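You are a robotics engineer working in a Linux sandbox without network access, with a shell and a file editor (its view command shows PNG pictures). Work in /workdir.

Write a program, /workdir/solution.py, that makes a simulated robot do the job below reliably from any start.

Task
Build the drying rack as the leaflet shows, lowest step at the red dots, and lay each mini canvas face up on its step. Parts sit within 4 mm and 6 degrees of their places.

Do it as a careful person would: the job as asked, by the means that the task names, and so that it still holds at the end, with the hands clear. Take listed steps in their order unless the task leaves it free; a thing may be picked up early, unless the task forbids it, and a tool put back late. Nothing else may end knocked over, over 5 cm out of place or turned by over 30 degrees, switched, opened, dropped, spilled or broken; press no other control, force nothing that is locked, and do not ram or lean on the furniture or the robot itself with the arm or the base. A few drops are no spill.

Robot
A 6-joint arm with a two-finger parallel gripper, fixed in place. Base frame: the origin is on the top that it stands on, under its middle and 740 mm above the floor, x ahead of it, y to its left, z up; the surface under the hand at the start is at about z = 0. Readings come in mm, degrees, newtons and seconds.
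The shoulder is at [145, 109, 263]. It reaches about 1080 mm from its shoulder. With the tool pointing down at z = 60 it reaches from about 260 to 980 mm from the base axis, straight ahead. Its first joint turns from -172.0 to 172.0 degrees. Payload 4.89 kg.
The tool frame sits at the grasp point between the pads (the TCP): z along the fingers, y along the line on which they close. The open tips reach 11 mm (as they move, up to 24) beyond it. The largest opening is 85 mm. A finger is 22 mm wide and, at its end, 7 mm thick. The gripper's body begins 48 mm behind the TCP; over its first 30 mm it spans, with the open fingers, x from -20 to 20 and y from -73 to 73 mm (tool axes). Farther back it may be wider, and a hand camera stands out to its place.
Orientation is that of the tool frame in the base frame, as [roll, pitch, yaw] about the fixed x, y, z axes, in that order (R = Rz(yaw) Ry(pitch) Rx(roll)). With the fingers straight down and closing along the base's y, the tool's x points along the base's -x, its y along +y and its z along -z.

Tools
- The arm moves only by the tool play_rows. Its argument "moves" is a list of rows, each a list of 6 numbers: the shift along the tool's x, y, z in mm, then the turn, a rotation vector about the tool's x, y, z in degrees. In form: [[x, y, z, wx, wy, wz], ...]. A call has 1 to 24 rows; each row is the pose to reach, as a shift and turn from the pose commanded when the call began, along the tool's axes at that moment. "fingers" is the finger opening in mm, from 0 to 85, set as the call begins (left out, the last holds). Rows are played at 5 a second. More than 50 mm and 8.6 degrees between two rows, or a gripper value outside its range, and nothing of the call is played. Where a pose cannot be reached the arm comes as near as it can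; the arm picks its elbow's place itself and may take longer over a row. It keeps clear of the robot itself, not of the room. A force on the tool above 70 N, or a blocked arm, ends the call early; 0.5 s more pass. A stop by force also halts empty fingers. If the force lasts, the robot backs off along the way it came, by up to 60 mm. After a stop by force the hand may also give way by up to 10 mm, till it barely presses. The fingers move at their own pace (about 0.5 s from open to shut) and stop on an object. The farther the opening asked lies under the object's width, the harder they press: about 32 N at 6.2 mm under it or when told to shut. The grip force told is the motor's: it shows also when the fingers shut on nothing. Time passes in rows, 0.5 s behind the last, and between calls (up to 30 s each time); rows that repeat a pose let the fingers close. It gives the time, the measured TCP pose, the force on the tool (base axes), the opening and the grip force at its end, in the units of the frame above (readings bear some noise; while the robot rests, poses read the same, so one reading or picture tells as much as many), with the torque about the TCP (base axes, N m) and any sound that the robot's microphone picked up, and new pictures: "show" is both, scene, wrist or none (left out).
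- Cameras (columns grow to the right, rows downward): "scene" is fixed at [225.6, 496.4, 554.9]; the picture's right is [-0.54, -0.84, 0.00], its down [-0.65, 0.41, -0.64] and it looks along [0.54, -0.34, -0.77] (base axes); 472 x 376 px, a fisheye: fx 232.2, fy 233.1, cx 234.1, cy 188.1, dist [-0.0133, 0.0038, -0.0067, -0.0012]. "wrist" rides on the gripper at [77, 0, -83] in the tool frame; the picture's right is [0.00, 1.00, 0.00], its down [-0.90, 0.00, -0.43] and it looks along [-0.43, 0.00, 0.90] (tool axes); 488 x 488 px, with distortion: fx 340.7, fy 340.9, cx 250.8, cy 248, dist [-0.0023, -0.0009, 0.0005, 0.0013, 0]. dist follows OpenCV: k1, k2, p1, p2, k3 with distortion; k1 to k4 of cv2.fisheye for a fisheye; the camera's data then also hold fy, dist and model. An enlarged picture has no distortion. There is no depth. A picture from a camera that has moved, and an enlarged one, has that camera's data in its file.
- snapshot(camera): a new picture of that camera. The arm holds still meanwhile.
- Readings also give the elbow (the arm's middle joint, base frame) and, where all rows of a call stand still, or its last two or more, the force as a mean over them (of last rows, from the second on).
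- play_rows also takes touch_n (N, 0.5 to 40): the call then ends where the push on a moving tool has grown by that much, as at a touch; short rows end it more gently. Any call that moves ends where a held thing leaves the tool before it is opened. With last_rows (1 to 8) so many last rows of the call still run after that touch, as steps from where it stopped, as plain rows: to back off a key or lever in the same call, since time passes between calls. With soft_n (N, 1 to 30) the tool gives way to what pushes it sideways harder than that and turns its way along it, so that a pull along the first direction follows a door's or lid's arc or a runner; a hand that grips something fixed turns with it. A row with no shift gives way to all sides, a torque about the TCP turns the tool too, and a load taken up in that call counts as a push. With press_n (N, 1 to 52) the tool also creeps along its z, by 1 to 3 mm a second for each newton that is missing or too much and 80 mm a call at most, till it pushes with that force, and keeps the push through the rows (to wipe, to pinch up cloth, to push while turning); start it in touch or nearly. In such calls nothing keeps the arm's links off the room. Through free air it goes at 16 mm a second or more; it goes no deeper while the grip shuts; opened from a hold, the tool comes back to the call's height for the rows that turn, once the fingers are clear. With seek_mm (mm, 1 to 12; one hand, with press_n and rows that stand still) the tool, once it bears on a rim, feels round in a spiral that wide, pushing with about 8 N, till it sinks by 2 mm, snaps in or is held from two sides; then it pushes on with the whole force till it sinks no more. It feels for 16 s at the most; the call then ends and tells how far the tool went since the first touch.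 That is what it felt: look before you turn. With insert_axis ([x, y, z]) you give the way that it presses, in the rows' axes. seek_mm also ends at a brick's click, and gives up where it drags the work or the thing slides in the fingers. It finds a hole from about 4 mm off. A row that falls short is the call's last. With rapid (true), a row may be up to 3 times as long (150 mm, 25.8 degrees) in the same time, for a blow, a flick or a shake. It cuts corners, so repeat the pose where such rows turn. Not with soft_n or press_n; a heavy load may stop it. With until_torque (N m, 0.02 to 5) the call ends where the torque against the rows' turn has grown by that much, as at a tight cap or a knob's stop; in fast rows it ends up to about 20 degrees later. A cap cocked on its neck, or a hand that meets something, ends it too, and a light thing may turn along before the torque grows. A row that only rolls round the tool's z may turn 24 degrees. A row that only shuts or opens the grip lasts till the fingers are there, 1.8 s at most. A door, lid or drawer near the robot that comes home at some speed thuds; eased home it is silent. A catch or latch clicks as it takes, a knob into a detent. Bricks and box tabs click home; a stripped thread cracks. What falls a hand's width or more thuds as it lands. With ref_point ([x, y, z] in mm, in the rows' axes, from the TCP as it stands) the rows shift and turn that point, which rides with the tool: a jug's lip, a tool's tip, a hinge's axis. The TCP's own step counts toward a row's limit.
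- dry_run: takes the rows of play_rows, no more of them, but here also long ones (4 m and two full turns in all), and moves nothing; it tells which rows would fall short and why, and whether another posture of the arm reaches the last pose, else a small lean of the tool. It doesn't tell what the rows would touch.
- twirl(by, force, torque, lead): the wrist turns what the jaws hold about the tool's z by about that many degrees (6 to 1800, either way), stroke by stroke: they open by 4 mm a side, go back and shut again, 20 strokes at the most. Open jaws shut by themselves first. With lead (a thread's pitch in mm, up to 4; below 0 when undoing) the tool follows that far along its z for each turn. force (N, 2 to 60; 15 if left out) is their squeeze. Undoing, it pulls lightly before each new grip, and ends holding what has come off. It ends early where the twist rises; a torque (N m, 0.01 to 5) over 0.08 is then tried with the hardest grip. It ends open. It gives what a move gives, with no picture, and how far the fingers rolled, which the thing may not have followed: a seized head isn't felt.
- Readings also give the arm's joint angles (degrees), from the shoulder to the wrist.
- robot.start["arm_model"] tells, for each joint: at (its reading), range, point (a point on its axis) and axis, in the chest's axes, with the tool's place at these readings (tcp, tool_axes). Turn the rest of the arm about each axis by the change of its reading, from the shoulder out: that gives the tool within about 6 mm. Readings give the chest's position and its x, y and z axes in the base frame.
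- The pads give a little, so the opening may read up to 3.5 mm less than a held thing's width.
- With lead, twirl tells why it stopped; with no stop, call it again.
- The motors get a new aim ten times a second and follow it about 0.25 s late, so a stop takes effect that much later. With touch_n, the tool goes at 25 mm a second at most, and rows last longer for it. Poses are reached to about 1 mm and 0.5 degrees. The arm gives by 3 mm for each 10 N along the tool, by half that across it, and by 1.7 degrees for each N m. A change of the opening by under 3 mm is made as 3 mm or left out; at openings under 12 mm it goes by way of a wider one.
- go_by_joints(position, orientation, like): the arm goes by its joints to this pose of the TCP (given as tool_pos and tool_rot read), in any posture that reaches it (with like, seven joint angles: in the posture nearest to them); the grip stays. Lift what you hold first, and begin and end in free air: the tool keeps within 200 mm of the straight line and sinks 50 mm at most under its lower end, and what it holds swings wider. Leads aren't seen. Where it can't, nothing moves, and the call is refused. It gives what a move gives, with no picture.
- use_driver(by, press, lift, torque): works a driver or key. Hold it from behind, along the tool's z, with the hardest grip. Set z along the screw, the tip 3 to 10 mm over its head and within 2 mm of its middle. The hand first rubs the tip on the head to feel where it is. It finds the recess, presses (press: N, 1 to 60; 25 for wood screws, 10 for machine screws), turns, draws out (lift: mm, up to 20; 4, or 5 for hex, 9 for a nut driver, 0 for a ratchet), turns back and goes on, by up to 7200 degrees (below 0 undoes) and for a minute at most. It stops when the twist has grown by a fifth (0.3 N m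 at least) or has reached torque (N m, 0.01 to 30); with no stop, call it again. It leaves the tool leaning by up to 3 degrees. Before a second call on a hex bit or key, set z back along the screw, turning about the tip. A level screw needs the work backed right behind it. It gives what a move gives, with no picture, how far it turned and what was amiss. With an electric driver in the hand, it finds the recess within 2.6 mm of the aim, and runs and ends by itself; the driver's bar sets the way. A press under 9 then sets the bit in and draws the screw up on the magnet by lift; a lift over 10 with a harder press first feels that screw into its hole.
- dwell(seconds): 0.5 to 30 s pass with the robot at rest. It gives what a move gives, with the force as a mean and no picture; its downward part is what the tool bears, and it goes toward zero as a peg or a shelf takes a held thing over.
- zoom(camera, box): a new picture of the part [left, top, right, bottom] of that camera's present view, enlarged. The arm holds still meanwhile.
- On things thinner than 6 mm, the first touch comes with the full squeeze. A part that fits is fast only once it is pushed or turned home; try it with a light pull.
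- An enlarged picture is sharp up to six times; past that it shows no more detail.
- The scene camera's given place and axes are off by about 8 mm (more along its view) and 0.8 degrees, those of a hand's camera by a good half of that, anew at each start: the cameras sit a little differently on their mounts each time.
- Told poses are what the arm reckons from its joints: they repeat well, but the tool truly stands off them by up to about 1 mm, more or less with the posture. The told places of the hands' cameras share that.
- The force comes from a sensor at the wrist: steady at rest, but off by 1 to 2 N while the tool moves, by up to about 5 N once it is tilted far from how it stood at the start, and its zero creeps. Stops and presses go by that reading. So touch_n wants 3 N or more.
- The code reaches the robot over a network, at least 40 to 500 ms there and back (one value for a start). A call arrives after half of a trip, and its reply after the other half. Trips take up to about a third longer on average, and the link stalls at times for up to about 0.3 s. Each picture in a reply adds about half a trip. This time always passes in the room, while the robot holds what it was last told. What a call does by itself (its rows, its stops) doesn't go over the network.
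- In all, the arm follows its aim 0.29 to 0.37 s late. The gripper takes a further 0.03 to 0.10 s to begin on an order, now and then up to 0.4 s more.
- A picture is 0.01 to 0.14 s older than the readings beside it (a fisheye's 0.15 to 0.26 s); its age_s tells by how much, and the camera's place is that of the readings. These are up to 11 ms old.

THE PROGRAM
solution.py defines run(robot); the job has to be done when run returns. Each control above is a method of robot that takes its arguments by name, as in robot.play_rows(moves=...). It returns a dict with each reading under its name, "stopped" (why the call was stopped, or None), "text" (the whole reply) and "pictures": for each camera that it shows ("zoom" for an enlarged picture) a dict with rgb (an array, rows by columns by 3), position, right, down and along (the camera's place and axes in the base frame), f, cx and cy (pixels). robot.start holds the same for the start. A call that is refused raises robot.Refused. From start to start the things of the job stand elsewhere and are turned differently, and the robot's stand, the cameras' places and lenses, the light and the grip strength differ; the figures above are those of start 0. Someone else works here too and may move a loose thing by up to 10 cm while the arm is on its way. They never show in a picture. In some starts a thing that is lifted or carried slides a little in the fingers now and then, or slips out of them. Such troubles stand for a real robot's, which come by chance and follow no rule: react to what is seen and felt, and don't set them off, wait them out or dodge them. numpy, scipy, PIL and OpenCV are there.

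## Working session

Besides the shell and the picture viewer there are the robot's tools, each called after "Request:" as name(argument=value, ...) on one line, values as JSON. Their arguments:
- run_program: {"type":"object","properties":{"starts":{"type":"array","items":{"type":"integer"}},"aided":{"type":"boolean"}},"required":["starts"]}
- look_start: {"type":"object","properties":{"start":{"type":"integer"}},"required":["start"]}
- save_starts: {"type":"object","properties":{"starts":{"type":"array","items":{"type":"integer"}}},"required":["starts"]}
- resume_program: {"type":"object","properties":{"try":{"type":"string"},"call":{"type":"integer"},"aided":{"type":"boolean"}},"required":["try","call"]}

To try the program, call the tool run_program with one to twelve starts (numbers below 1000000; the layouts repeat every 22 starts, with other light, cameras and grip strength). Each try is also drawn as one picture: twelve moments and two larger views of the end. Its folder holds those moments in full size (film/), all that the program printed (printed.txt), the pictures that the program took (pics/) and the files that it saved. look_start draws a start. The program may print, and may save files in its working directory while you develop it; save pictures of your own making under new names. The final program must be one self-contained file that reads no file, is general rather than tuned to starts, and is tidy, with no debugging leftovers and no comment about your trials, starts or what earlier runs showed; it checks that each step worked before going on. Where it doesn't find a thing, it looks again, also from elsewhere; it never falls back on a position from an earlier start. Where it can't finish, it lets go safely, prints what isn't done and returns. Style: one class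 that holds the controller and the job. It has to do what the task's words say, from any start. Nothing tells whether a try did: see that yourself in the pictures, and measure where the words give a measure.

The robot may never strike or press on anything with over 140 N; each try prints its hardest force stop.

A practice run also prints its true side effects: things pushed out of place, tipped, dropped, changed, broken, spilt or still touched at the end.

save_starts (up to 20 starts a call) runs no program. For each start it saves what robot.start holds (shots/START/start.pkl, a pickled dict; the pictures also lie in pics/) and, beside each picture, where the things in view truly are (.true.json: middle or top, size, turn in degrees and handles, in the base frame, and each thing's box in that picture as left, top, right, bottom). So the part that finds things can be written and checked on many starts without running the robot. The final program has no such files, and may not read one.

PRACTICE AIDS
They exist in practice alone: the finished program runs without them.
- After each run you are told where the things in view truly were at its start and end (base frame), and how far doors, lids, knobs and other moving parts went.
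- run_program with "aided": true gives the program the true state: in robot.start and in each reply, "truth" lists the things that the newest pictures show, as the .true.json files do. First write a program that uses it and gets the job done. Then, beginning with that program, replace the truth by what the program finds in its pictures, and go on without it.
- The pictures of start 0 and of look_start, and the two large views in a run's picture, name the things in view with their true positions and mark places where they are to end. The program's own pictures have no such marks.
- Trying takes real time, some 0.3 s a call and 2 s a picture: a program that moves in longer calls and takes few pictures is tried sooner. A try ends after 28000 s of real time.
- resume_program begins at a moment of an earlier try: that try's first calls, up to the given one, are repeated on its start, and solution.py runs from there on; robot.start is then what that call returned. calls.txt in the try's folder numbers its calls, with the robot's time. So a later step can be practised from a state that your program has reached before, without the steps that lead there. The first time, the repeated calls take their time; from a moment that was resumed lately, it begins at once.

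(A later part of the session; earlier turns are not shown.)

```bash
cd /workdir; cat dev/p1_geom.py dev/p2_parts.py
```

```text
"""Builds the drying rack from the leaflet and lays the three mini canvases on it.

Poses are 4x4 matrices in the robot's base frame, in millimetres; angles are in degrees.
The rack's frame lies on the table under the middle of the oak base, with x pointing away
from the red dots and y to the left.
"""
from contextlib import suppress
from itertools import islice, product
from operator import itemgetter
from types import SimpleNamespace

import cv2
import numpy as np
from numpy.linalg import inv, norm
from scipy.ndimage import gaussian_filter1d
from scipy.optimize import least_squares
from scipy.spatial.transform import Rotation


# ---------------------------------------------------------------- rigid motions

def shift(x=0.0, y=0.0, z=0.0):
    pose = np.eye(4)
    pose[:3, 3] = x, y, z
    return pose


def twist(steps):
    """Poses from rows of a shift and a rotation vector."""
    steps = np.asarray(steps, float)
    poses = np.zeros(steps.shape[:-1] + (4, 4))
    poses[..., :3, :3] = Rotation.from_rotvec(steps[..., 3:], degrees=True).as_matrix()
    poses[..., :3, 3] = steps[..., :3]
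    poses[..., 3, 3] = 1
    return poses


def untwist(poses):
    turns = Rotation.from_matrix(poses[..., :3, :3]).as_rotvec(degrees=True)
    return np.concatenate([poses[..., :3, 3], turns], -1)


def turn(axis, degrees):
    return twist(np.eye(6)[3 + "xyz".index(axis)] * degrees)


def apply(poses, points):
    return np.asarray(points, float) @ np.swapaxes(poses[..., :3, :3], -1, -2) + poses[..., None, :3, 3]


def unit(vectors):
    return vectors / np.maximum(norm(vectors, axis=-1, keepdims=True), 1e-9)


def dot(a, b):
    return (a * b).sum(-1)


def apart(a, b):
    """Distance and angle between two poses."""
    step = untwist(inv(a) @ b)
    return norm(step[:3]), norm(step[3:])


def heading(pose):
    return np.degrees(np.arctan2(pose[1, 0], pose[0, 0]))


def eased(rows):
    """Fractions of a move that starts and ends gently, in a little more than so many rows."""
    count = int(np.ceil(rows)) + 2
    sizes = np.minimum(np.minimum(np.arange(1, count + 1), np.arange(count, 0, -1)), 2.5)
    return np.cumsum(sizes) / sizes.sum()


def line(start, end, step=34.0):
    move = untwist(inv(start) @ end)
    return start @ twist(np.outer(eased(max(norm(move[:3]) / step, norm(move[3:]) / 6)), move))


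def to_segment(points, a, b):
    along = np.clip(dot(points - a, b - a) / np.maximum(dot(b - a, b - a), 1e-9), 0, 1)
    return norm(points - a - along[..., None] * (b - a), axis=-1)


def to_box(points, box):
    """Signed distance to a box given as x0, x1, y0, y1, z0, z1."""
    out = np.maximum(np.subtract(box[0::2], points), np.subtract(points, box[1::2]))
    return norm(np.maximum(out, 0), axis=-1) + np.minimum(out.max(-1), 0)


def to_things(points, things):
    """Signed distance to the nearest of some things."""
    distance = np.full(points.shape[:-1], np.inf)
    for thing in things:
        local = apply(inv(thing.pose), points)
        distance = np.min([distance, *(to_box(local, box) for box in thing.kind.bulk)], 0)
    return distance


# ---------------------------------------------------------------- the arm and its hand

DOWN = np.diag([-1.0, 1.0, -1.0, 1.0])
UP = np.array([0.0, 0.0, 1.0])
UPPER_ARM, FOREARM, SHOULDER_OFFSET, WRIST_OFFSET, WRIST_LINK, TOOL_LENGTH = 425, 392, 138, 134, 100, 242
POLE, LEAST_PAN = np.array([-70.0, -157.0]), -110
PLINTH, PLATE = (-130, 150, -200, 131, 0, 100), (-130, 151, -216, 131, 68, 98)


def tip_reach(gap):
    """How far the finger tips stand beyond the TCP at this opening."""
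    return np.sqrt(57 ** 2 - (gap / 2 - 5.5) ** 2) - 33


def hand_spheres(gap, closed):
    """Centres (tool frame) and radii of spheres that cover the hand as it shuts from one opening to another."""
    half, tip = gap / 2, tip_reach(closed)
    spheres = [(80, 0, -96, 36), (52, 0, -125, 25)]
    spheres += [(0, 0, z, radius) for z, radius in ((-118, 44), (-150, 48), (-195, 52), (-242, 68))]
    for x, side in product((-1, 0, 1), (-1, 1)):
        spheres += [(10 * x, side * (half + y), tip - back, 1) for y, back in product((1, 6.5), (1, 10, 20))]
        spheres += [(6 * x, side * (half + 9), tip - 28, 6), (6 * x, side * (half + 16), tip - 47, 11),
                    (6 * x, side * max(half + 21, 52), -62, 13)]
        spheres += [(12 * x, side * y, z, 9) for y, z in product((0, 16, 32), (-57, -74))]
    spheres = np.array(spheres, float)
    return spheres[:, :3], spheres[:, 3]


def posture(poses, hub, load=()):
    """For tool poses: the margin of the arm and of held points to the robot itself and to the
    joints' ends, and points along the forearm and the wrist."""
    x, y, z = (poses[..., :3, k] for k in range(3))
    wrist = poses[..., :3, 3] - TOOL_LENGTH * z - hub
    radius = np.hypot(wrist[..., 0], wrist[..., 1])
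    pan = np.arctan2(wrist[..., 1], wrist[..., 0]) - np.arcsin(WRIST_OFFSET / np.maximum(radius, WRIST_OFFSET))
    out = np.stack([np.cos(pan), np.sin(pan), 0 * pan], -1)
    left = np.cross(UP, out)
    link = unit(np.cross(z, left))
    inner = wrist - WRIST_LINK * link
    span = np.hypot(dot(inner, out), inner[..., 2]) + 1e-6
    lift = np.arctan2(dot(inner, out), inner[..., 2]) - np.arccos(
        np.clip((UPPER_ARM ** 2 + span ** 2 - FOREARM ** 2) / (2 * UPPER_ARM * span), -1, 1))
    roll = np.degrees(np.arctan2(dot(y, link), -dot(x, link)))
    shoulder = hub + SHOULDER_OFFSET * left
    rise = UPPER_ARM * (np.sin(lift)[..., None] * out + np.cos(lift)[..., None] * UP)
    inner, elbow = hub + inner, hub + rise
    forearm_end = inner - WRIST_OFFSET * left
    margins = [to_segment(inner, shoulder, shoulder + rise) - 138, UPPER_ARM + FOREARM - 12 - span,
               radius - WRIST_OFFSET - 20, 4 * (175 - abs(roll)), 400 * (0.98 - abs(dot(z, left))),
               6 * (np.degrees(pan) - LEAST_PAN)]
    for a, b, size in ((shoulder, shoulder + rise, 85), (shoulder + rise, elbow, 75), (elbow, forearm_end, 72)):
        margins.append(to_segment(POLE, a[..., :2], b[..., :2]) - size)
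    margins += [to_box(point, PLATE) - 70 for point in (inner, forearm_end)]
    points = apply(poses, [(77, 0, -95), (0, 40, -60), (0, -40, -60), (0, 0, -150), (0, 0, -240), (0, 0, 0), *load])
    sizes = np.array([111, 120, 120, 155, 155, 100] + [92] * len(load))
    for a, b in ((shoulder, shoulder + rise), (hub, shoulder), (hub, hub * [1, 1, 0.4])):
        margins.append((to_segment(points, a[..., None, :], b[..., None, :]) - sizes).min(-1))
    margins.append((to_box(points[..., :6, :], PLINTH) - (sizes[:6] - 70)).min(-1))
    links = [inner, (inner + forearm_end) / 2] + [forearm_end + share * (elbow - forearm_end) for share in (0, 0.2, 0.4, 0.6)]
    return np.min(margins, 0), np.stack(links, -2)


def about_hub(pose, hub):
    """Azimuth, radius and height of a pose about the first joint's axis."""
    x, y = pose[:2, 3] - hub[:2]
    return np.array([np.degrees(np.arctan2(y, x)), np.hypot(x, y), pose[2, 3]])


def moved_to(poses, places, hub):
    """The poses, unturned, at other azimuths, radii and heights."""
    azimuth, radius, height = np.moveaxis(places, -1, 0)
    poses = np.array(poses)
    poses[..., :3, 3] = np.stack([hub[0] + radius * np.cos(np.radians(azimuth)),
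                                  hub[1] + radius * np.sin(np.radians(azimuth)), height], -1)
    return poses


def sweep(start, end, hub, long_way=False):
    """Poses that swing the tool round the first joint; what it holds level at both ends stays level."""
    _, _, z, w = Rotation.from_matrix(end[:3, :3] @ start[:3, :3].T).as_quat(canonical=True)
    yaw = 2 * np.degrees(np.arctan2(z, w))
    yaw -= 360 * np.sign(yaw) * long_way
    tilt = untwist(inv(turn("z", yaw) @ start) @ end) * [0, 0, 0, 1, 1, 1]
    first, last = about_hub(start, hub), about_hub(end, hub)
    length = np.hypot(np.radians(last[0] - first[0]) * max(first[1], last[1]), norm((last - first)[1:]))
    rows = max(length / 30, (abs(yaw) + norm(tilt)) / 6)
    if rows < 1e-3:
        return end[None]
    shares = eased(rows)[:, None]
    turned = twist(shares * [0, 0, 0, 0, 0, yaw]) @ start @ twist(shares * tilt)
    return moved_to(turned, first + shares * (last - first), hub)


def bent(path, shortfall, random):
    """A path with the same ends, bent bit by bit so as to lessen the shortfall of room along it."""
    halves = path[:-1] @ twist(untwist(inv(path[:-1]) @ path[1:]) / 2)
    path = np.insert(path, np.arange(1, len(path)), halves, 0)
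    rows, lack, failures = np.arange(len(path)), shortfall(path), 0
    for _ in range(500):
        if lack.max() < 0.5 or failures > 80:
            break
        middle = random.choice(rows, p=lack / lack.sum())
        bump = np.clip(1 - abs(rows - middle) / random.uniform(4, 24), 0, np.minimum(rows, rows[::-1]) / 4)
        trial = path @ twist(np.outer(bump, random.normal(0, (14, 14, 14, 2, 2, 2))))
        steps = untwist(inv(trial[:-1]) @ trial[1:])
        failures += 1
        if norm(steps[:, :3], axis=1).max() < 36 and norm(steps[:, 3:], axis=1).max() < 7:
            trial_lack = shortfall(trial)
            if norm(trial_lack) < norm(lack):
                path, lack, failures = trial, trial_lack, 0
    return path


# ---------------------------------------------------------------- the parts
# Each kind of thing has edges to fit, boxes that hide what lies behind them, a bulk that must not be
# hit, colour marks to search for, and the colours that it shows, that of its underside last.
# A part that is carried also has:
#   grips    the ways to hold it
#   twins    cost and pose of the equally good ways to lie in its place; gauge: the points by which that is judged
#   flips    cost and pose of the ways to lie with the same outline; tells: the marks that tell them apart
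#   rests    poses in which it can be set down on the table for a new grip
#   heights  where its origin may be while it waits; play: how far it may be off once placed
#   hover, lift, entry  how far above it the hand looks, how far it is raised, where the slow descent begins
#   slides   how far it can slide across and along the fingers; slack: how much of that does no harm
#   drop     how far above its place it may be let go

BASE_TOP, GROOVE_FLOOR, GROOVE_OFFSET, NOTCH_OFFSET = 29, 13, 88, 16
STEPS = ((-72, 68), (0, 98), (72, 128))
RAIL_RINGS = ((81, 5.85), (82, 3.9), (94, 3.9), (95, 5.85), (99, 5.85), (100, 4.7))


def pieces(corners, length=12.0, closed=True):
    """A chain of corners cut into short straight pieces."""
    corners = np.array(corners, float)
    cut = []
    for a, b in list(zip(corners, np.roll(corners, -1, 0)))[:None if closed else -1]:
        stops = np.linspace(a, b, int(np.ceil(norm(b - a) / length)) + 1)
        cut += zip(stops, stops[1:])
    return cut


def rectangle(x, y, z, length):
    return pieces([(-x, -y, z), (x, -y, z), (x, y, z), (-x, y, z)], length)


def border(x, y, z):
    return np.mean(rectangle(x, y, z, 20), 1)


def patch(xs, ys, z):
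    return np.array(list(product(xs, ys, [z])), float)


def spaced(end, count):
    return np.linspace(-end, end, count)


def grip(cost, frame, lean, gaps, overlap, skew=0):
    """A grip with the pads at a frame's origin and the tips by the overlap beyond; the gaps are those of the
    open and of the shut fingers. A skewed grip turns the part as it shuts."""
    tool = turn("y", lean) @ DOWN @ shift(z=overlap - tip_reach(gaps[1]))
    return SimpleNamespace(cost=cost, gaps=gaps, hold=frame @ tool, take=frame @ turn("z", skew) @ tool)


def dip(lean):
    """How far a leaning finger's corner hangs under the middle of its tip."""
    return 11 * abs(np.sin(np.radians(lean)))


def low_grip(cost, frame, lean, gaps, depth, skew=0):
    """A grip in which the fingers' lowest corners reach a depth under a frame's origin."""
    return grip(cost, frame @ shift(z=dip(lean) - depth * (1 - np.cos(np.radians(lean)))), lean, gaps, depth, skew)


def fixed_edges(edges):
    edges = np.array(edges, float)
    return lambda _eye: edges


def tray_edges():
    knob = [(10 * np.cos(a), 10 * np.sin(a), 30) for a in np.arange(14) * np.pi / 7]
    edges = 2 * pieces(knob)
    for sign, z in product((-1, 1), (0, 8.5)):
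        edges += pieces([(-92, 75.8 * sign, z), (92, 75.8 * sign, z)], 16, False)
        edges += pieces([(99.8 * sign, -68, z), (99.8 * sign, 68, z)], 16, False)
    return edges


def side_edges():
    notch = [(-6.1, 0), (-4.6, 1.5), (-4.6, 8), (4.6, 8), (4.6, 1.5), (6.1, 0)]
    step = [(-36, 0), *((end * NOTCH_OFFSET + x, depth) for end in (-1, 1) for x, depth in notch), (36, 0)]
    top = [(middle + x, height - depth) for middle, height in STEPS for x, depth in step]
    edges = [((x, -4.5, z), (x, 4.5, z)) for x, z in top]
    for y in (-4.5, 4.5):
        outline = pieces([(x, y, z) for x, z in [(-108, 0), *top, (108, 0)]], 16)
        edges += [(a, b) for a, b in outline if norm(b - a) > 6]
    return edges


def rail_edges(eye):
    """Outlines and shoulders of a rail, which depend on where it is seen from."""
    x, radius, share = np.moveaxis(RAIL_PIECES, -1, 0)
    angle = np.arctan2(eye[2], eye[1]) + share * np.arccos(radius / max(norm(eye[1:]), 7))
    return np.stack([x, radius * np.cos(angle), radius * np.sin(angle)], -1)


def rail_pieces():
    """A rail's edges as place along it, radius, and share of the way from its near side to its outline."""
    edges = []
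    for end, share in product((-1, 1), (-1, 1)):
        outline = [(end * x, radius, share) for x, radius in ((0, 5.85), (72, 5.85), *RAIL_RINGS)]
        edges += pieces(outline[:2], 12, False) + pieces(outline[1:], 3.1, False)
        edges += [((end * x, radius, 0), (end * x, radius, 0.6 * share)) for x, radius in RAIL_RINGS]
    return np.array(edges, float)


RAIL_PIECES = rail_pieces()

BASE = SimpleNamespace(
    shows=("walnut",),
    edges=fixed_edges(rectangle(125, 110, BASE_TOP, 16)),
    boxes=[(-125, 125, -110, 110, 0, BASE_TOP)],
    bulk=[(-125, 125, -110, 110, 0, BASE_TOP), (-115, -103, -74, 74, 0, 35), (103, 115, -74, 74, 0, 35)],
    marks=[(0.6, "wood", patch(spaced(90, 5), spaced(70, 4), 29)), (0.4, "wood", border(119, 104, 29)),
           (-0.6, "wood", border(137, 122, 29)), (0.2, "walnut", patch(spaced(90, 6), (-88, 88), 29)),
           (-0.2, "walnut", patch(spaced(90, 6), (-72, 72), 29)), (0.3, "red", patch([-109], (-12, 0, 12), 35))])

MAST = (-104, -60, -189, -145, 98, 1500)
STAND = SimpleNamespace(shows=("white", "violet"), boxes=[PLATE], bulk=[PLATE, MAST])

LEAFLET_SHEET = shift(-51) @ turn("y", 29.6)
LEAFLET = SimpleNamespace(
    shows=("white", "walnut", "green", "magenta", "violet"),
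    edges=fixed_edges(pieces([(0, -210, 0), (0, 210, 0), (0, 210, 305), (0, -210, 305)], 20)),
    boxes=[(0, 4, -211, 211, 0, 307)],
    bulk=[(-4, 8, -216, 216, 0, 312)],
    marks=[(weight, "white", patch([0.568 * z - 51], ys, z)) for z in (90, 10, 170, 255)
           for weight, ys in ((0.25, spaced(203, 12)), (-0.15, (-226, -218, 218, 226)))]
    + [(-0.3, "white", patch([-60], spaced(190, 12), 0))])

TRAY_OVER = shift(z=8.5) @ turn("x", 180)
TRAY = SimpleNamespace(
    name="tray", shows=("white",), hover=30, lift=45, slack=8, entry=12, drop=2, heights=(0,),
    play=(12, 12, 0, 0, 0, 6), slides=(10, 20),
    edges=fixed_edges(tray_edges()),
    boxes=[(-100, 100, -76, 76, 0, 8.5), (-7, 7, -7, 7, 0, 30)],
    bulk=[(-100, 100, -76, 76, 0, 3), (-10, 10, -10, 10, 0, 30)],
    marks=[(0.2, "black", patch(spaced(4, 2), spaced(4, 2), 20)), (0.4, "white", patch(spaced(75, 6), spaced(50, 4), 5)),
           (0.4, "white", border(95, 71, 5)), (-0.7, "white", border(107, 83, 5))],
    grips=[grip(abs(lean) + 10 * (spin % 180 > 0), shift(z=19 + dip(lean) / 3) @ turn("z", spin), lean, (42, 22), 11)
           for lean in (0, 10, -10, 17, -17, 24, -24, 32, -32) for spin in range(0, 360, 45)],
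    twins=[(0, turn("z", spin)) for spin in (0, 180)], gauge=patch((-60, 60), [0], 0),
    rests=[np.eye(4)], flips=[(0, turn("z", spin) @ over) for spin in (0, 180) for over in (np.eye(4), TRAY_OVER)], tells=[])

SIDE = SimpleNamespace(
    name="side", shows=("white",), hover=50, lift=50, slack=10, entry=22, drop=13, heights=(8,),
    play=(8, 1.5, 9, 3, 5, 0.5), slides=(10, 26),
    edges=fixed_edges(side_edges()),
    boxes=[(x - 36, 108, -4.5, 4.5, 0, z - 8) for x, z in STEPS]
    + [(x + a, x + b, -4.5, 4.5, 0, z - 0.6) for x, z in STEPS for a, b in ((-36, -21), (-11, 11), (21, 36))],
    bulk=[(x - 36, x + 36, -4.5, 4.5, 0, z) for x, z in STEPS],
    marks=[(weight, "bright", patch(x + np.array([-31, -26, -6, 0, 6, 26, 31]), ys, z))
           for x, z in (STEPS[1], STEPS[0], STEPS[2]) for weight, ys in ((1 / 3, [0]), (-0.25, (-11, 11)))]
    + [(-0.1, "bright", patch((1.6 * x, 1.66 * x), [0], z)) for x, z in STEPS[::2]],
    grips=[grip(abs(lean) + abs(x - 12) + (z - 77) + spin / 30, shift(x, 0, z) @ turn("z", spin), lean, (22, 9), 19)
           for lean in (0, 6, -6, 12, -12, 18, -18, 25, -25) for x in (10, 3, -4) for z in (77, 87) for spin in (0, 180)]
    + [low_grip(250 + abs(abs(lean) - 40) + 20 * (lean < 0),
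                shift(72, 0, 112) @ turn("x", face) @ turn("z", spin), lean, (85, 72), 3.5)
       for face, spin, lean in product((90, -90), (90, -90), (0, 15, -15, 30, -30, 40, -40, 50, -50, 60))],
    twins=[(0, np.eye(4))], gauge=patch((-60, 60), [0], 0),
    rests=[shift(z=4.5) @ turn("x", face) @ shift(z=-60) for face in (90, -90)],
    flips=[(0, np.eye(4))], tells=[])

RAIL = SimpleNamespace(
    name="rail", shows=("walnut",), hover=19, lift=35, slack=4, entry=13, drop=1.5, heights=(14, 6),
    play=(24, 8, 8, 0, 5, 4), slides=(24, 6),
    edges=rail_edges,
    boxes=[(-100, 100, -3.5, 3.5, -3.5, 3.5)],
    bulk=[(-100, 100, -5.9, 5.9, -5.9, 5.9)],
    marks=[(0.6, "walnut", patch(spaced(76, 12), (-2, 2), 0)), (-0.6, "walnut", patch(spaced(76, 12), (-12, 12), 0)),
           (0.4, "wood", patch((-96, -88, -78, 78, 88, 96), [0], 0)),
           (-0.4, "wood", np.vstack([patch((-107, 107), spaced(3, 3), 0), patch((-90, 90), (-12, 12), 0)]))],
    grips=[grip(3 * abs(lean) + abs(x + 12) + 2 * abs(roll),
                turn("z", spin) @ turn("x", roll) @ shift(x, 0, dip(lean) / 2), lean, (25, 11.7), 4.5)
           for lean in (0, 15, -15) for x in (-12, -34, 30) for roll in (0, 20, -20) for spin in (0, 180)],
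    twins=[(abs(roll), turn("z", spin) @ turn("x", roll))
           for roll in (0, 10, -10, 18, -18, 25, -25, 30, -30, 36, -36) for spin in (0, 180)],
    gauge=patch((-60, 60), [0], 0), rests=[shift(z=6)], tells=[],
    flips=[(0, turn("z", spin) @ turn("x", roll)) for spin in (0, 180) for roll in range(0, 360, 4)])


def canvas(colour):
    """A mini canvas; its dark end lies along x."""
    return SimpleNamespace(
        name=f"{colour} canvas", shows=(colour, "white"), hover=25, lift=35, slack=6, entry=10, drop=4,
        heights=(8.5,), play=(12, 10, 0, 0, 0, 6), slides=(10, 20),
        edges=fixed_edges(rectangle(75.85, 25.35, 7.2, 13) + rectangle(76, 25.4, -8.2, 18)
                          + [((x, y, -8.5), (x, y, 8.5)) for x, y in product((-76, 76), (-25.5, 25.5))]),
        boxes=[(-76, 76, -25.5, 25.5, -8.5, 7.4)],
        bulk=[(-76, 76, -25.5, 25.5, -8.5, 8.5)],
        marks=[(1.0, colour, patch(np.linspace(-70, 45, 9), spaced(19, 3), 8.5)), (-0.8, colour, border(81, 32, 8.5)),
               (0.15, "black", patch((68, 72), spaced(19, 3), 8.5))],
        grips=[low_grip(abs(lean) + abs(x) * 0.6, shift(x) @ turn("z", spin), lean, (61, 50.8), 6.5)
               for lean in (0, 12, -12, 20, -20, 26, -26, 33, 40, 48, 56, 64) for x in spaced(60, 9) for spin in (0, 180)]
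        + [low_grip(cost + abs(x) / 3, turn("x", roll) @ turn("z", spin) @ shift(x), lean, gaps, depth)
           for cost, rolls, gaps, depth in ((80, [180], (61, 50.8), 6.5), (160, (0, 180), (61, 50.8), 0),
                                            (80, (90, -90), (28, 17), 0), (120, (90, -90), (28, 17), -12))
           for roll, spin, x, lean in product(rolls, (0, 180), (-55, -30, 0, 30, 55), (0, 20, -20, 35, 48))]
        + [low_grip(200 + lean + abs(skew), turn("z", spin) @ shift(58), lean, (85, 50.8), 6.5, skew)
           for spin, lean, skew in product((0, 180), (30, 46, 52, 58), (15, -15, 26, -26, 34, -34))],
        twins=[(0, np.eye(4))], gauge=patch((-60, 60), [0], 8),
        rests=[shift(z=8.5), shift(z=76) @ turn("y", 90), shift(z=76) @ turn("y", -90)],
        flips=[(0, np.eye(4)), (0.1, turn("z", 180)), (0.1, turn("x", 180)), (0.1, turn("y", 180))],
        tells=[(1, colour, patch(spaced(45, 7), spaced(12, 3), 8.6)), (-1, colour, patch(spaced(45, 7), spaced(12, 3), -8.6))]
        + [(-end, colour, patch(end * np.array([64, 68, 72]), spaced(19, 5), 8.6)) for end in (-1, 1)])


CANVASES = [canvas(colour) for colour in ("green", "magenta", "violet")]


def leaflet_steps():
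    """The leaflet's steps in order: a kind of part, its place in the rack's frame, and the steps that cover it."""
    rails = [(RAIL, shift(x + end * NOTCH_OFFSET, 0, GROOVE_FLOOR + z - 4) @ turn("z", 90), [9 + k])
             for k, (x, z) in enumerate(STEPS) for end in (-1, 1)]
    sides = [(SIDE, shift(0, end * GROOVE_OFFSET, GROOVE_FLOOR), range(3, 9)) for end in (-1, 1)]
    canvases = [(kind, shift(x, 0, GROOVE_FLOOR + z + 10.4) @ turn("z", 90), []) for kind, (x, z) in zip(CANVASES, STEPS)]
    return [SimpleNamespace(kind=kind, place=place, covers=covers, thing=None, home=None, tries=0)
            for kind, place, covers in [(TRAY, shift(z=BASE_TOP), range(3, 9)), *sides, *rails, *canvases]]
```

```bash
cd /workdir; cat dev/p3_vision.py dev/p4_search.py
```

```text
# ---------------------------------------------------------------- pictures

def camera_pose(picture):
    pose = shift(*picture["position"])
    axes = np.array([picture["right"], picture["down"], picture["along"]]).T
    pose[:3, :3] = Rotation.from_matrix(axes).as_matrix()
    return pose


def make_view(picture, tool, mount, gap):
    """A picture of the hand's camera with its lens, its place and the pixels that the fingers leave free."""
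    view = SimpleNamespace(
        rgb=np.asarray(picture["rgb"], np.float32), tool=tool, camera=tool @ mount, dist=picture.get("dist"),
        focal=np.array([picture["f"], picture.get("fy", picture["f"])]),
        centre=np.array([picture["cx"], picture["cy"]]))
    free = np.zeros(view.rgb.shape[:2], np.uint8)
    free[2:-2, 2:-2] = 1
    half, tip = gap / 2, tip_reach(gap)
    pad = [(12, half - 0.3, tip + 1.5), (12, half + 8.5, tip + 1.5), (12, half - 0.3, tip - 42), (14, half + 16, tip - 32)]
    links = [(16, half + 3, tip - 36), (16, half + 22, tip - 33), (20, 6, -72), (18, half + 40, tip - 50), (20, 75, -70)]
    for corners, side in product((pad, links), (-1, 1)):
        corners = np.concatenate([np.multiply(corners, [x, side, 1]) for x in (-1, 1)])
        pixels = project(view, apply(tool, corners))
        cv2.fillConvexPoly(free, cv2.convexHull(pixels.astype(np.int32)), 0)
    view.free = free.astype(np.float32)
    return view


def project(view, points):
    local = (points - view.camera[:3, 3]) @ view.camera[:3, :3]
    x, y = (np.clip(local[..., k] / np.maximum(local[..., 2], 1), -3, 3) for k in (0, 1))
    if view.dist is not None:
        k1, k2, p1, p2 = view.dist[:4]
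        square = np.minimum(x * x + y * y, 2)
        gain = 1 + k1 * square + k2 * square ** 2
        x, y = (x * gain + 2 * p1 * x * y + p2 * (square + 2 * x * x),
                y * gain + 2 * p2 * x * y + p1 * (square + 2 * y * y))
    return np.where(local[..., 2:] > 1, np.stack([x, y], -1) * view.focal + view.centre, -1e4)


def sample(image, pixels):
    """An image's values at any array of pixel places; zero outside it."""
    flat = pixels.reshape(-1, 2).astype(np.float32)
    grid = np.resize(flat, (len(flat) // 1024 + 1, 1024, 2))
    values = cv2.remap(image, grid, None, cv2.INTER_LINEAR)
    return values.reshape((-1,) + image.shape[2:])[:len(flat)].reshape(pixels.shape[:-1] + image.shape[2:])


def first_hit(points, eye, solids):
    """At what share of the way from the eye to each point a solid, given as a pose and a box, comes first."""
    shares = np.full(len(points), np.inf)
    for pose, box in solids:
        start, ends = apply(inv(pose), [eye]), apply(inv(pose), points)
        ray = ends - start + 1e-9
        low, high = (np.add(box[0::2], 0.3) - start) / ray, (np.add(box[1::2], -0.3) - start) / ray
        enters, leaves = np.maximum(np.minimum(low, high).max(1), 0), np.maximum(low, high).min(1)
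        shares = np.where(enters < leaves, np.minimum(shares, enters), shares)
    return shares


def hidden(points, eye, solids):
    return first_hit(points, eye, solids) < 1


# ---------------------------------------------------------------- fitting a shape's edges to pictures

def probe(view, shape, pose, frame, spread, solids):
    """For each visible piece of a shape's edges: how it moves across itself in the picture when
    the shape moves in the given frame, and the offsets and strengths of the colour steps near it."""
    eye = view.camera[:3, 3]
    local = shape.edges(apply(inv(pose), [eye])[0])
    middles = apply(pose, local.mean(1))
    ends, pixels = project(view, apply(pose, local)), project(view, middles)
    along = ends[:, 1] - ends[:, 0]
    seen = (sample(view.free, pixels) > 0.9) & (norm(along, axis=1) > 1.5)
    seen &= ~hidden(middles, eye, [*solids, *((pose, box) for box in shape.boxes)])
    local, middles, pixels, along = local[seen], middles[seen], pixels[seen], along[seen]
    normals = unit(along[:, ::-1] * [1, -1])
    nudged = apply(frame @ twist(0.05 * np.eye(6)) @ inv(frame), middles)
    slopes = dot(project(view, nudged) - pixels, normals).T / 0.05
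    reach = int(np.clip(np.max(norm(slopes * spread, axis=1), initial=0) + 7, 8, 70))
    across = np.arange(-reach, reach + 0.1, 0.5)
    places = (pixels[:, None, None] + across[:, None, None] * normals[:, None, None]
              + np.linspace(-0.42, 0.42, 9)[:, None] * along[:, None, None])
    profile = sample(view.rgb, places).mean(2)
    steps = norm(gaussian_filter1d(profile, 1.5, axis=1, order=1), axis=-1)
    steps /= gaussian_filter1d(profile.mean(-1), 8, axis=1) + 30
    before, here, after = steps[:, :-2], steps[:, 1:-1], steps[:, 2:]
    peaks = (here > before) & (here >= after) & (sample(view.free, places[:, 1:-1, 4]) > 0.9)
    strengths = np.where(peaks, here / (here + 0.04), 0)
    offsets = across[1:-1] + 0.25 * np.clip((after - before) / np.maximum(2 * here - before - after, 1e-9), -1, 1)
    best = np.argsort(-strengths, axis=1)[:, :10]
    return SimpleNamespace(points=local.mean(1), pixels=pixels, normals=normals, slopes=slopes,
                           offsets=np.take_along_axis(offsets, best, 1),
                           strengths=np.take_along_axis(strengths, best, 1))


def match(found, moved, width):
    """The offset of the step that best explains each piece, and how well it does."""
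    agreement = found.strengths * np.exp(-0.5 * ((found.offsets - moved[:, None]) / width) ** 2)
    return np.take_along_axis(found.offsets, agreement.argmax(1)[:, None], 1)[:, 0], agreement.max(1)


def best_step(found, spread, pull, random):
    """The motion within the spread that lays most pieces on colour steps, by a narrowing random search."""
    grid = np.arange(-72, 72.1, 0.5)
    rows = np.arange(len(found.slopes))
    steps = np.vstack([np.zeros(6), random.uniform(-1, 1, (4000, 6)) * spread])
    scale = np.maximum(np.sqrt((found.slopes ** 2).mean(0)), 1e-3)
    widest = np.clip(np.max(scale * spread) / 7, 1.2, 5)
    for width in np.geomspace(widest, 0.9, 5):
        table = (found.strengths[:, None] * np.exp(
            -0.5 * ((found.offsets[:, None] - grid[:, None]) / width) ** 2)).max(-1)
        cells = np.clip(np.rint((steps @ found.slopes.T + 72) * 2), 0, len(grid) - 1).astype(int)
        scores = table[rows, cells].mean(1) - pull(steps)
        leaders = steps[np.argsort(-scores)[:40]]
        jitter = random.normal(size=(30, 40, 6)) * np.minimum(0.6 * width / scale, 0.3 * spread)
        steps = np.vstack([leaders, (leaders + jitter).reshape(-1, 6)])
    return leaders[0]


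def fit(views, shape, guess, spread, solids=(), frame=None):
    """The pose near a guess at which a shape's edges lie on those in the views, and the share that do.
    The spread tells how far it may be from the guess along and about the axes of the frame."""
    frame = guess if frame is None else frame
    spread, random = np.maximum(spread, 1e-3), np.random.default_rng(0)

    def pose_at(total):
        return frame @ twist(total) @ inv(frame) @ guess

    def pull(totals):
        return 0.015 * ((totals / spread) ** 2).sum(-1)

    def refine(total, share):
        probes = [probe(view, shape, pose_at(total), frame @ twist(total), share * spread, solids) for view in views]
        found = SimpleNamespace(**{key: np.concatenate([vars(one)[key] for one in probes]) for key in vars(probes[0])})
        if len(found.slopes) < 8:
            return total, 0.0
        step = best_step(found, share * spread, lambda steps: pull(total + steps), random) if share else np.zeros(6)
        for width in (1.5, 1.1, 0.9, 0.9):
            offsets, weights = match(found, found.slopes @ step, width)
            weighted = found.slopes.T * weights
            step = np.linalg.solve(weighted @ found.slopes + np.diag(4 / spread ** 2),
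                                   weighted @ offsets - 4 * total / spread ** 2)
        return untwist(twist(total) @ twist(step)), match(found, found.slopes @ step, 0.9)[1].mean()

    total = refine(refine(np.zeros(6), 1)[0], 0.35)[0]
    lengthwise = np.r_[(inv(frame) @ pose_at(total))[:3, 0], 0, 0, 0]
    reach = min(norm(lengthwise * spread), 24 if shape is RAIL else 6)
    trials = [refine(total + lengthwise * x, 0) for x in (0, *np.arange(-reach, reach + 0.1, 0.75))]
    total, quality = refine(max(trials, key=lambda trial: trial[1] - pull(trial[0]))[0], 0)
    return pose_at(total), quality


def refit(views, shape, guess, usual, unusual, solids=(), frame=None):
    """Like fit within the usual spread, unless a pose within the unusual one is clearly better."""
    near, far = (fit(views, shape, guess, spread, solids, frame) for spread in (usual, unusual))
    return far if far[1] > near[1] + 0.07 else near


def further_along(views, shape, pose, solids):
    """The pose, or one elsewhere along the shape's length where the long edges fit as well and the ends clearly better."""
    def support(one):
        probes = [probe(view, shape, one, one, 0, solids) for view in views]
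        return sum((match(found, np.zeros(len(found.slopes)), 1.2)[1] - 0.35).sum() for found in probes)

    guess = max((pose @ shift(way * x) for way in (-1, 1) for x in np.r_[4:24, 24:105:4]), key=support)
    other = fit(views, shape, guess, (4, 1.5, 0, 0, 0, 1), solids)[0]
    return other if support(other) > support(pose) + 1.2 * len(views) and apart(pose, other)[0] > 3 else pose


def calibrate(views, mount, rack):
    """The camera's true place on the hand and the rack's pose, from views of the base out of several postures."""
    poses = [fit([view], BASE, rack, (16, 16, 8, 0.5, 0.5, 4))[0] for view in views]
    values = np.zeros(12)
    expected = np.array([6, 6, 6, 0.6, 0.6, 0.6, 20, 20, 3, 0.05, 0.05, 5])

    def misses(values, probes):
        for view in views:
            view.camera = view.tool @ mount @ twist(values[:6])
        pose = rack @ twist(values[6:])
        return np.concatenate([weights * (dot(project(view, apply(pose, found.points)) - found.pixels, found.normals) - offsets)
                               for view, (found, offsets, weights) in zip(views, probes)])

    for _ in range(3):
        probes = [probe(view, BASE, pose, pose, 0, ()) for view, pose in zip(views, poses)]
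        probes = [(found, *match(found, np.zeros(len(found.slopes)), 1.2)) for found in probes]
        values = least_squares(lambda v: np.r_[misses(v, probes), 0.3 * v / expected], values,
                               loss="soft_l1", f_scale=0.3).x
        poses = [rack @ twist(values[6:])] * len(views)
    misses(values, probes)
    return mount @ twist(values[:6]), poses[0], np.mean([weights.mean() for _, _, weights in probes])


# ---------------------------------------------------------------- finding things by their colours

CELL = 3.0
CORNER = np.array([-480.0, -1080.0])
CELLS = np.stack(np.meshgrid(np.arange(530), np.arange(720), indexing="ij"), -1)


def ramp(values, none, full):
    return np.clip((values - none) / (full - none), 0, 1)


def chroma(rgb):
    logs = np.log(cv2.GaussianBlur(rgb, (0, 0), 0.7) + 6)
    return logs[..., 0] - logs[..., 1], logs[..., 1] - logs[..., 2]


def colour_cast(views):
    """How much yellower than usual the red table top looks."""
    red, yellow = np.concatenate([np.reshape(chroma(view.rgb), (2, -1)) for view in views], 1)
    table = (red > 0.4) & (yellow > -0.1) & (yellow < 0.6 * red)
    return np.median(yellow[table]) - 0.19 if table.any() else 0.0


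def colours(view, cast):
    """For each colour that matters, how surely each pixel has it."""
    red, yellow = chroma(view.rgb)
    red, yellow = red - 0.06, yellow - 0.09 - cast
    hue, strength, light = np.degrees(np.arctan2(yellow, red)), np.hypot(red, yellow), view.rgb.mean(-1)

    def hues(low, high, least):
        return ramp(hue, low - 4, low + 4) * ramp(hue, high + 4, high - 4) * ramp(strength, 0.75 * least, 1.25 * least)

    contrast = np.log((light + 10) / (cv2.GaussianBlur(light, (0, 0), view.focal[0] / 40) + 10))
    wood, white = hues(25, 80, 0.16), ramp(strength, 0.24, 0.14) * ramp(light, 50, 100)
    maps = dict(red=hues(-12, 23, 0.2), wood=wood, walnut=wood * ramp(contrast, 0.1, -0.2),
                white=white, bright=white * ramp(contrast, 0, 0.3), black=ramp(contrast, -0.1, -0.6),
                green=ramp(red, -0.3, -0.6), magenta=hues(-58, -20, 0.4), violet=hues(-115, -60, 0.25))
    return {name: values.astype(np.float32) for name, values in maps.items()}


def uncovered(view, solids):
    """The pixels that show neither the fingers nor one of the solids."""
    mask = view.free.copy()
    for pose, box in solids:
        corners = project(view, apply(pose, list(product(box[0:2], box[2:4], box[4:6]))))
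        if corners.min() > -5e3:
            cv2.fillConvexPoly(mask, cv2.convexHull(corners.astype(np.int32)), 0)
    return mask


def top_map(views, masks, colour, height):
    """A colour's share on a level plane, cell by cell, as all the views see it."""
    total, weight = np.zeros((2,) + CELLS.shape[:2], np.float32)
    for view, mask in zip(views, masks):
        points = np.c_[view.camera[:2, 3] + 100 * np.array(list(product((-1, 1), (-1, 1)))), [height] * 4]
        points[:, :2] += view.camera[:2, 2] * (height - view.camera[2, 3]) / view.camera[2, 2]
        to_pixels = cv2.getPerspectiveTransform(
            ((points[:, :2] - CORNER) / CELL)[:, ::-1].astype(np.float32), project(view, points).astype(np.float32))
        layers = cv2.warpPerspective(np.dstack([view.colours[colour] * mask, mask]), to_pixels, total.shape[::-1],
                                     flags=cv2.INTER_LINEAR | cv2.WARP_INVERSE_MAP)
        offsets = CELLS * CELL + CORNER - view.camera[:2, 3]
        nearness = (offsets @ view.camera[:2, 2] + (height - view.camera[2, 3]) * view.camera[2, 2] > 0) / (
            1 + (norm(offsets, axis=-1) / 300) ** 4)
        total += layers[..., 0] * nearness
        weight += layers[..., 1] * nearness
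    return total / np.maximum(weight, 1e-3)


def table_top(views):
    """The convex outline of the red table top and, cell by cell, the distance to what is not bare table."""
    table = top_map(views, [view.free for view in views], "red", 0) > 0.6
    table = cv2.morphologyEx(table.astype(np.uint8), cv2.MORPH_OPEN, np.ones((7, 7), np.uint8))
    _, labels, sizes, _ = cv2.connectedComponentsWithStats(table)
    places = CELLS[(table > 0) & (sizes[labels, cv2.CC_STAT_AREA] > 600)] * CELL + CORNER
    hull = cv2.convexHull(np.vstack([places, [(0, 0), (1, 0), (0, 1)]]).astype(np.float32))
    bare = cv2.distanceTransform(cv2.morphologyEx(table, cv2.MORPH_CLOSE, np.ones((7, 7), np.uint8)), cv2.DIST_L2, 5)
    return cv2.approxPolyDP(hull, 8, True)[:, 0].astype(float), CELL * bare


def inside(outline, points):
    """How far points lie within a convex outline that runs anticlockwise."""
    inward = unit(np.roll(outline, -1, 0) - outline)[:, ::-1] * [-1, 1]
    return (points[..., :2] @ inward.T - dot(outline, inward)).min(-1)


def share(views, colour, points, solids=(), unseen=0.0):
    """How much of a colour the views show at those of the points that they can see."""
    total, weight = unseen, 1.0
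    for view in views:
        pixels = project(view, points)
        seen = sample(view.free, pixels) * ~hidden(points, view.camera[:3, 3], solids)
        total += seen @ sample(view.colours[colour], pixels)
        weight += seen.sum()
    return total / weight


def search(views, marks, height, outline, solids=(), count=1, stride=1):
    """The best level poses, with their scores, for a thing told by marks: each a weight, a colour and points.
    The first mark must hold near the thing's origin."""
    masks = [uncovered(view, solids) for view in views]
    maps = {key: top_map(views, masks, *key) for key in {(colour, height + points[0, 2]) for _, colour, points in marks}}
    likely = cv2.blur(maps[marks[0][1], height + marks[0][2][0, 2]], (3, 3))[::stride, ::stride] > 0.25
    cells = CELLS[::stride, ::stride][likely]
    cells = cells[inside(outline, cells * CELL + CORNER) > 0]
    angles = np.arange(-180, 180, 3.0)
    scores = np.zeros((len(cells), len(angles)), np.float32)
    starts = cells @ [CELLS.shape[1], 1]
    for weight, colour, points in marks:
        values = maps[colour, height + points[0, 2]].ravel()
        for k, angle in enumerate(angles):
            offsets = np.rint(apply(turn("z", angle), points)[:, :2] / CELL).astype(int) @ [CELLS.shape[1], 1]
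            scores[:, k] += weight * values.take(starts[:, None] + offsets, mode="clip").mean(1)
    found = []
    while len(found) < count and scores.size and scores.max() > 0:
        cell, k = np.unravel_index(scores.argmax(), scores.shape)
        found.append((shift(*(cells[cell] * CELL + CORNER), height) @ turn("z", angles[k]), float(scores[cell, k])))
        local = apply(inv(found[-1][0]), np.c_[cells * CELL + CORNER, np.zeros(len(cells))])
        scores[np.all(abs(local[:, :2]) < abs(np.vstack([mark[2] for mark in marks])[:, :2]).max(0) + 8, axis=1)] = 0
    return found


def skin(kind):
    """Points on a part's faces and their outward normals, each as long as the area that it stands for."""
    points, normals = [], []
    for box, axis, end in product(kind.bulk, range(3), (0, 1)):
        low, size = np.array(box[0::2]), np.subtract(box[1::2], box[0::2])
        shares = [(np.arange(count) + 0.5) / count for count in np.ceil(size / 15)]
        shares[axis] = [end]
        face = low + size * list(product(*shares))
        points += list(face)
        normals += [np.eye(3)[axis] * (2 * end - 1) * size.prod() / size[axis] / len(face)] * len(face)
    return np.array(points), np.array(normals)


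def evidence(view, kind, things):
    """For every other pixel of a view: its ray, how far that runs to the table or a known thing, and how it
    speaks for or against the top and the underside of an unknown part of the kind."""
    rows, columns = np.indices(view.free.shape)[:, ::2, ::2]
    rays = np.dstack([(np.dstack([columns, rows]) - view.centre) / view.focal, np.ones(rows.shape)])
    rays, eye = unit(rays.reshape(-1, 3)) @ view.camera[:3, :3].T, view.camera[:3, 3]
    depths = [first_hit(eye + rays, eye, [(thing.pose, box) for box in thing.kind.bulk]) for thing in things]
    depths = np.reshape(depths + [eye[2] / np.maximum(-rays[:, 2], 0.05)], (-1,) + rows.shape)
    layers = [depths.min(0)]
    for colour in kind.shows[0], kind.shows[-1]:
        known = np.uint8([colour in thing.kind.shows for thing in things] + [False])[depths.argmin(0)]
        votes = 2 * ramp(cv2.GaussianBlur(view.colours[colour], (0, 0), 2.5), 0.1, 0.6)[::2, ::2] - 1
        votes = np.where(cv2.dilate(known, np.ones((3, 3), np.uint8)), np.minimum(votes, 0), votes)
        layers.append(cv2.GaussianBlur(votes * view.free[::2, ::2], (0, 0), 1.5))
    return SimpleNamespace(view=view, rays=rays, layers=np.dstack(layers).astype(np.float32))


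def votes_under(clues, points, normals, poses):
    """For poses of a skin: the votes of the pixels that it covers in all views, the most they could be,
    and how near it comes to what lies behind it."""
    places, facing = apply(poses, points), normals @ np.swapaxes(poses[:, :3, :3], 1, 2)
    total, most, gap = 0, 0, np.inf
    for clue in clues:
        to_eye = clue.view.camera[:3, 3] - places
        distance = norm(to_eye, axis=-1)
        depth, top, under = np.moveaxis(sample(clue.layers, project(clue.view, places) / 2), -1, 0)
        areas = np.maximum(dot(facing, to_eye), 0) / distance ** 3
        total += (areas * np.where(normals[:, 2] < 0, under, top) * (distance < depth + 4)).sum(1)
        most += areas.sum(1)
        gap = np.minimum(gap, abs(depth - distance).min(1))
    return total, most, gap


def cover(clues, kind, poses):
    """How well poses of a part's middle fill a patch of its colour that ends with it, and the most they could.
    Poses in the air or in the table count less."""
    points, normals = skin(kind)
    points = points - points.mean(0)
    scale = 1 + 24 / np.ptp(points, axis=0)
    total, most, gap = votes_under(clues, points, normals, poses)
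    wider, widest, _ = votes_under(clues, points * scale, normals * scale.prod() / scale, poses)
    apart_from_rest = ramp((wider - total) / (widest - most), 0.7, -0.5)
    rests = ramp(gap, 70, 20) * ramp(apply(poses, points)[..., 2].min(1), -40, 0)
    return np.minimum(total, total * apart_from_rest * rests), most


def hunt(clues, kind, outline, distinct):
    """Likely poses of a part that may lie anyhow, best first and distinct by so many millimetres."""
    random = np.random.default_rng(0)
    points, seeds = skin(kind)[0], []
    for clue in clues:
        depth, top, under = clue.layers.reshape(-1, 3).T
        places = clue.view.camera[:3, 3] + clue.rays * (depth - 160 * random.random(len(depth)) ** 2)[:, None]
        seeds += list(places[(np.maximum(top, under) > 0.5) & (inside(outline, places) > 0)])
    if not seeds:
        return []
    turns = np.c_[90 * random.integers(4, size=12000) + random.normal(0, 15, 12000),
                  random.normal(0, 15, 12000) + random.choice([0, 0, 0, 90], 12000), random.uniform(0, 360, 12000)]
    poses = twist(np.c_[random.choice(seeds, 12000), Rotation.from_euler("xyz", turns, True).as_rotvec(True)])
    scores = np.concatenate([cover(clues, kind, some)[0] for some in np.split(poses, 6)])
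    for keep, size in zip(np.geomspace(200, 24, 16).astype(int), np.geomspace(14, 1, 16)):
        steps = random.normal(0, size, (keep, 24, 6)) * (random.random((keep, 24, 6)) < 0.6) * (np.arange(24) > 0)[:, None]
        families = poses[np.argsort(-scores)[:keep], None] @ twist(steps.reshape(-1, 6)).reshape(keep, 24, 4, 4)
        trials = cover(clues, kind, families.reshape(-1, 4, 4))[0].reshape(keep, 24)
        poses, scores = families[np.arange(keep), trials.argmax(1)], trials.max(1)
    found = []
    for pose in poses[np.argsort(-scores)] @ shift(*-points.mean(0)):
        twins = np.reshape([other @ flip for other in found for _, flip in kind.flips], (-1, 4, 4))
        if plausible(clues, kind, pose) and (norm(apply(pose - twins, points), axis=-1).max(-1) > distinct).all():
            found.append(pose)
    return found


def plausible(clues, kind, pose):
    total, most = cover(clues, kind, pose[None] @ shift(*skin(kind)[0].mean(0)))
    return total[0] > 0.06 * most[0]


def free_fit(views, kind, guess, things):
    """Like fit, for a part that may lie at any slant. It is begun afresh several times; level poses
    count a little more, and poses that cut into other things less."""
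    points, random = skin(kind)[0], np.random.default_rng(0)
    middle, solids = shift(*points.mean(0)), [(thing.pose, box) for thing in things for box in thing.kind.boxes]

    def settle(frame, spread):
        pose, quality = fit(views, kind, frame @ inv(middle), spread, solids, shift(*frame[:3, 3]))
        depth = -to_things(apply(pose, points), things).min()
        return pose, quality + 0.04 * (abs(pose[2, :3]).max() > 0.9995) - 0.02 * max(depth - 2.5, 0)

    frame = guess @ middle
    steepest = frame[:3, abs(frame[2, :3]).argmax()]
    level = frame.copy()
    level[:3, :3] = Rotation.align_vectors([UP * np.sign(steepest[2])], [steepest])[0].as_matrix() @ frame[:3, :3]
    tried = [settle(level @ shift(x), (6, 6, 8, 0, 0, 4)) for x in (-4, 4)]
    tried += [settle(frame @ turn("x", roll), (6, 6, 6, 5, 5, 5)) for roll in (0, 14, -14)]
    for size in (4, 4, 3, 2):
        frame = max(tried, key=itemgetter(1))[0] @ middle
        tried.append(settle(frame @ twist(random.normal(0, size, 6)), (6, 6, 6, 5, 5, 5)))
    return max(tried, key=itemgetter(1))
```

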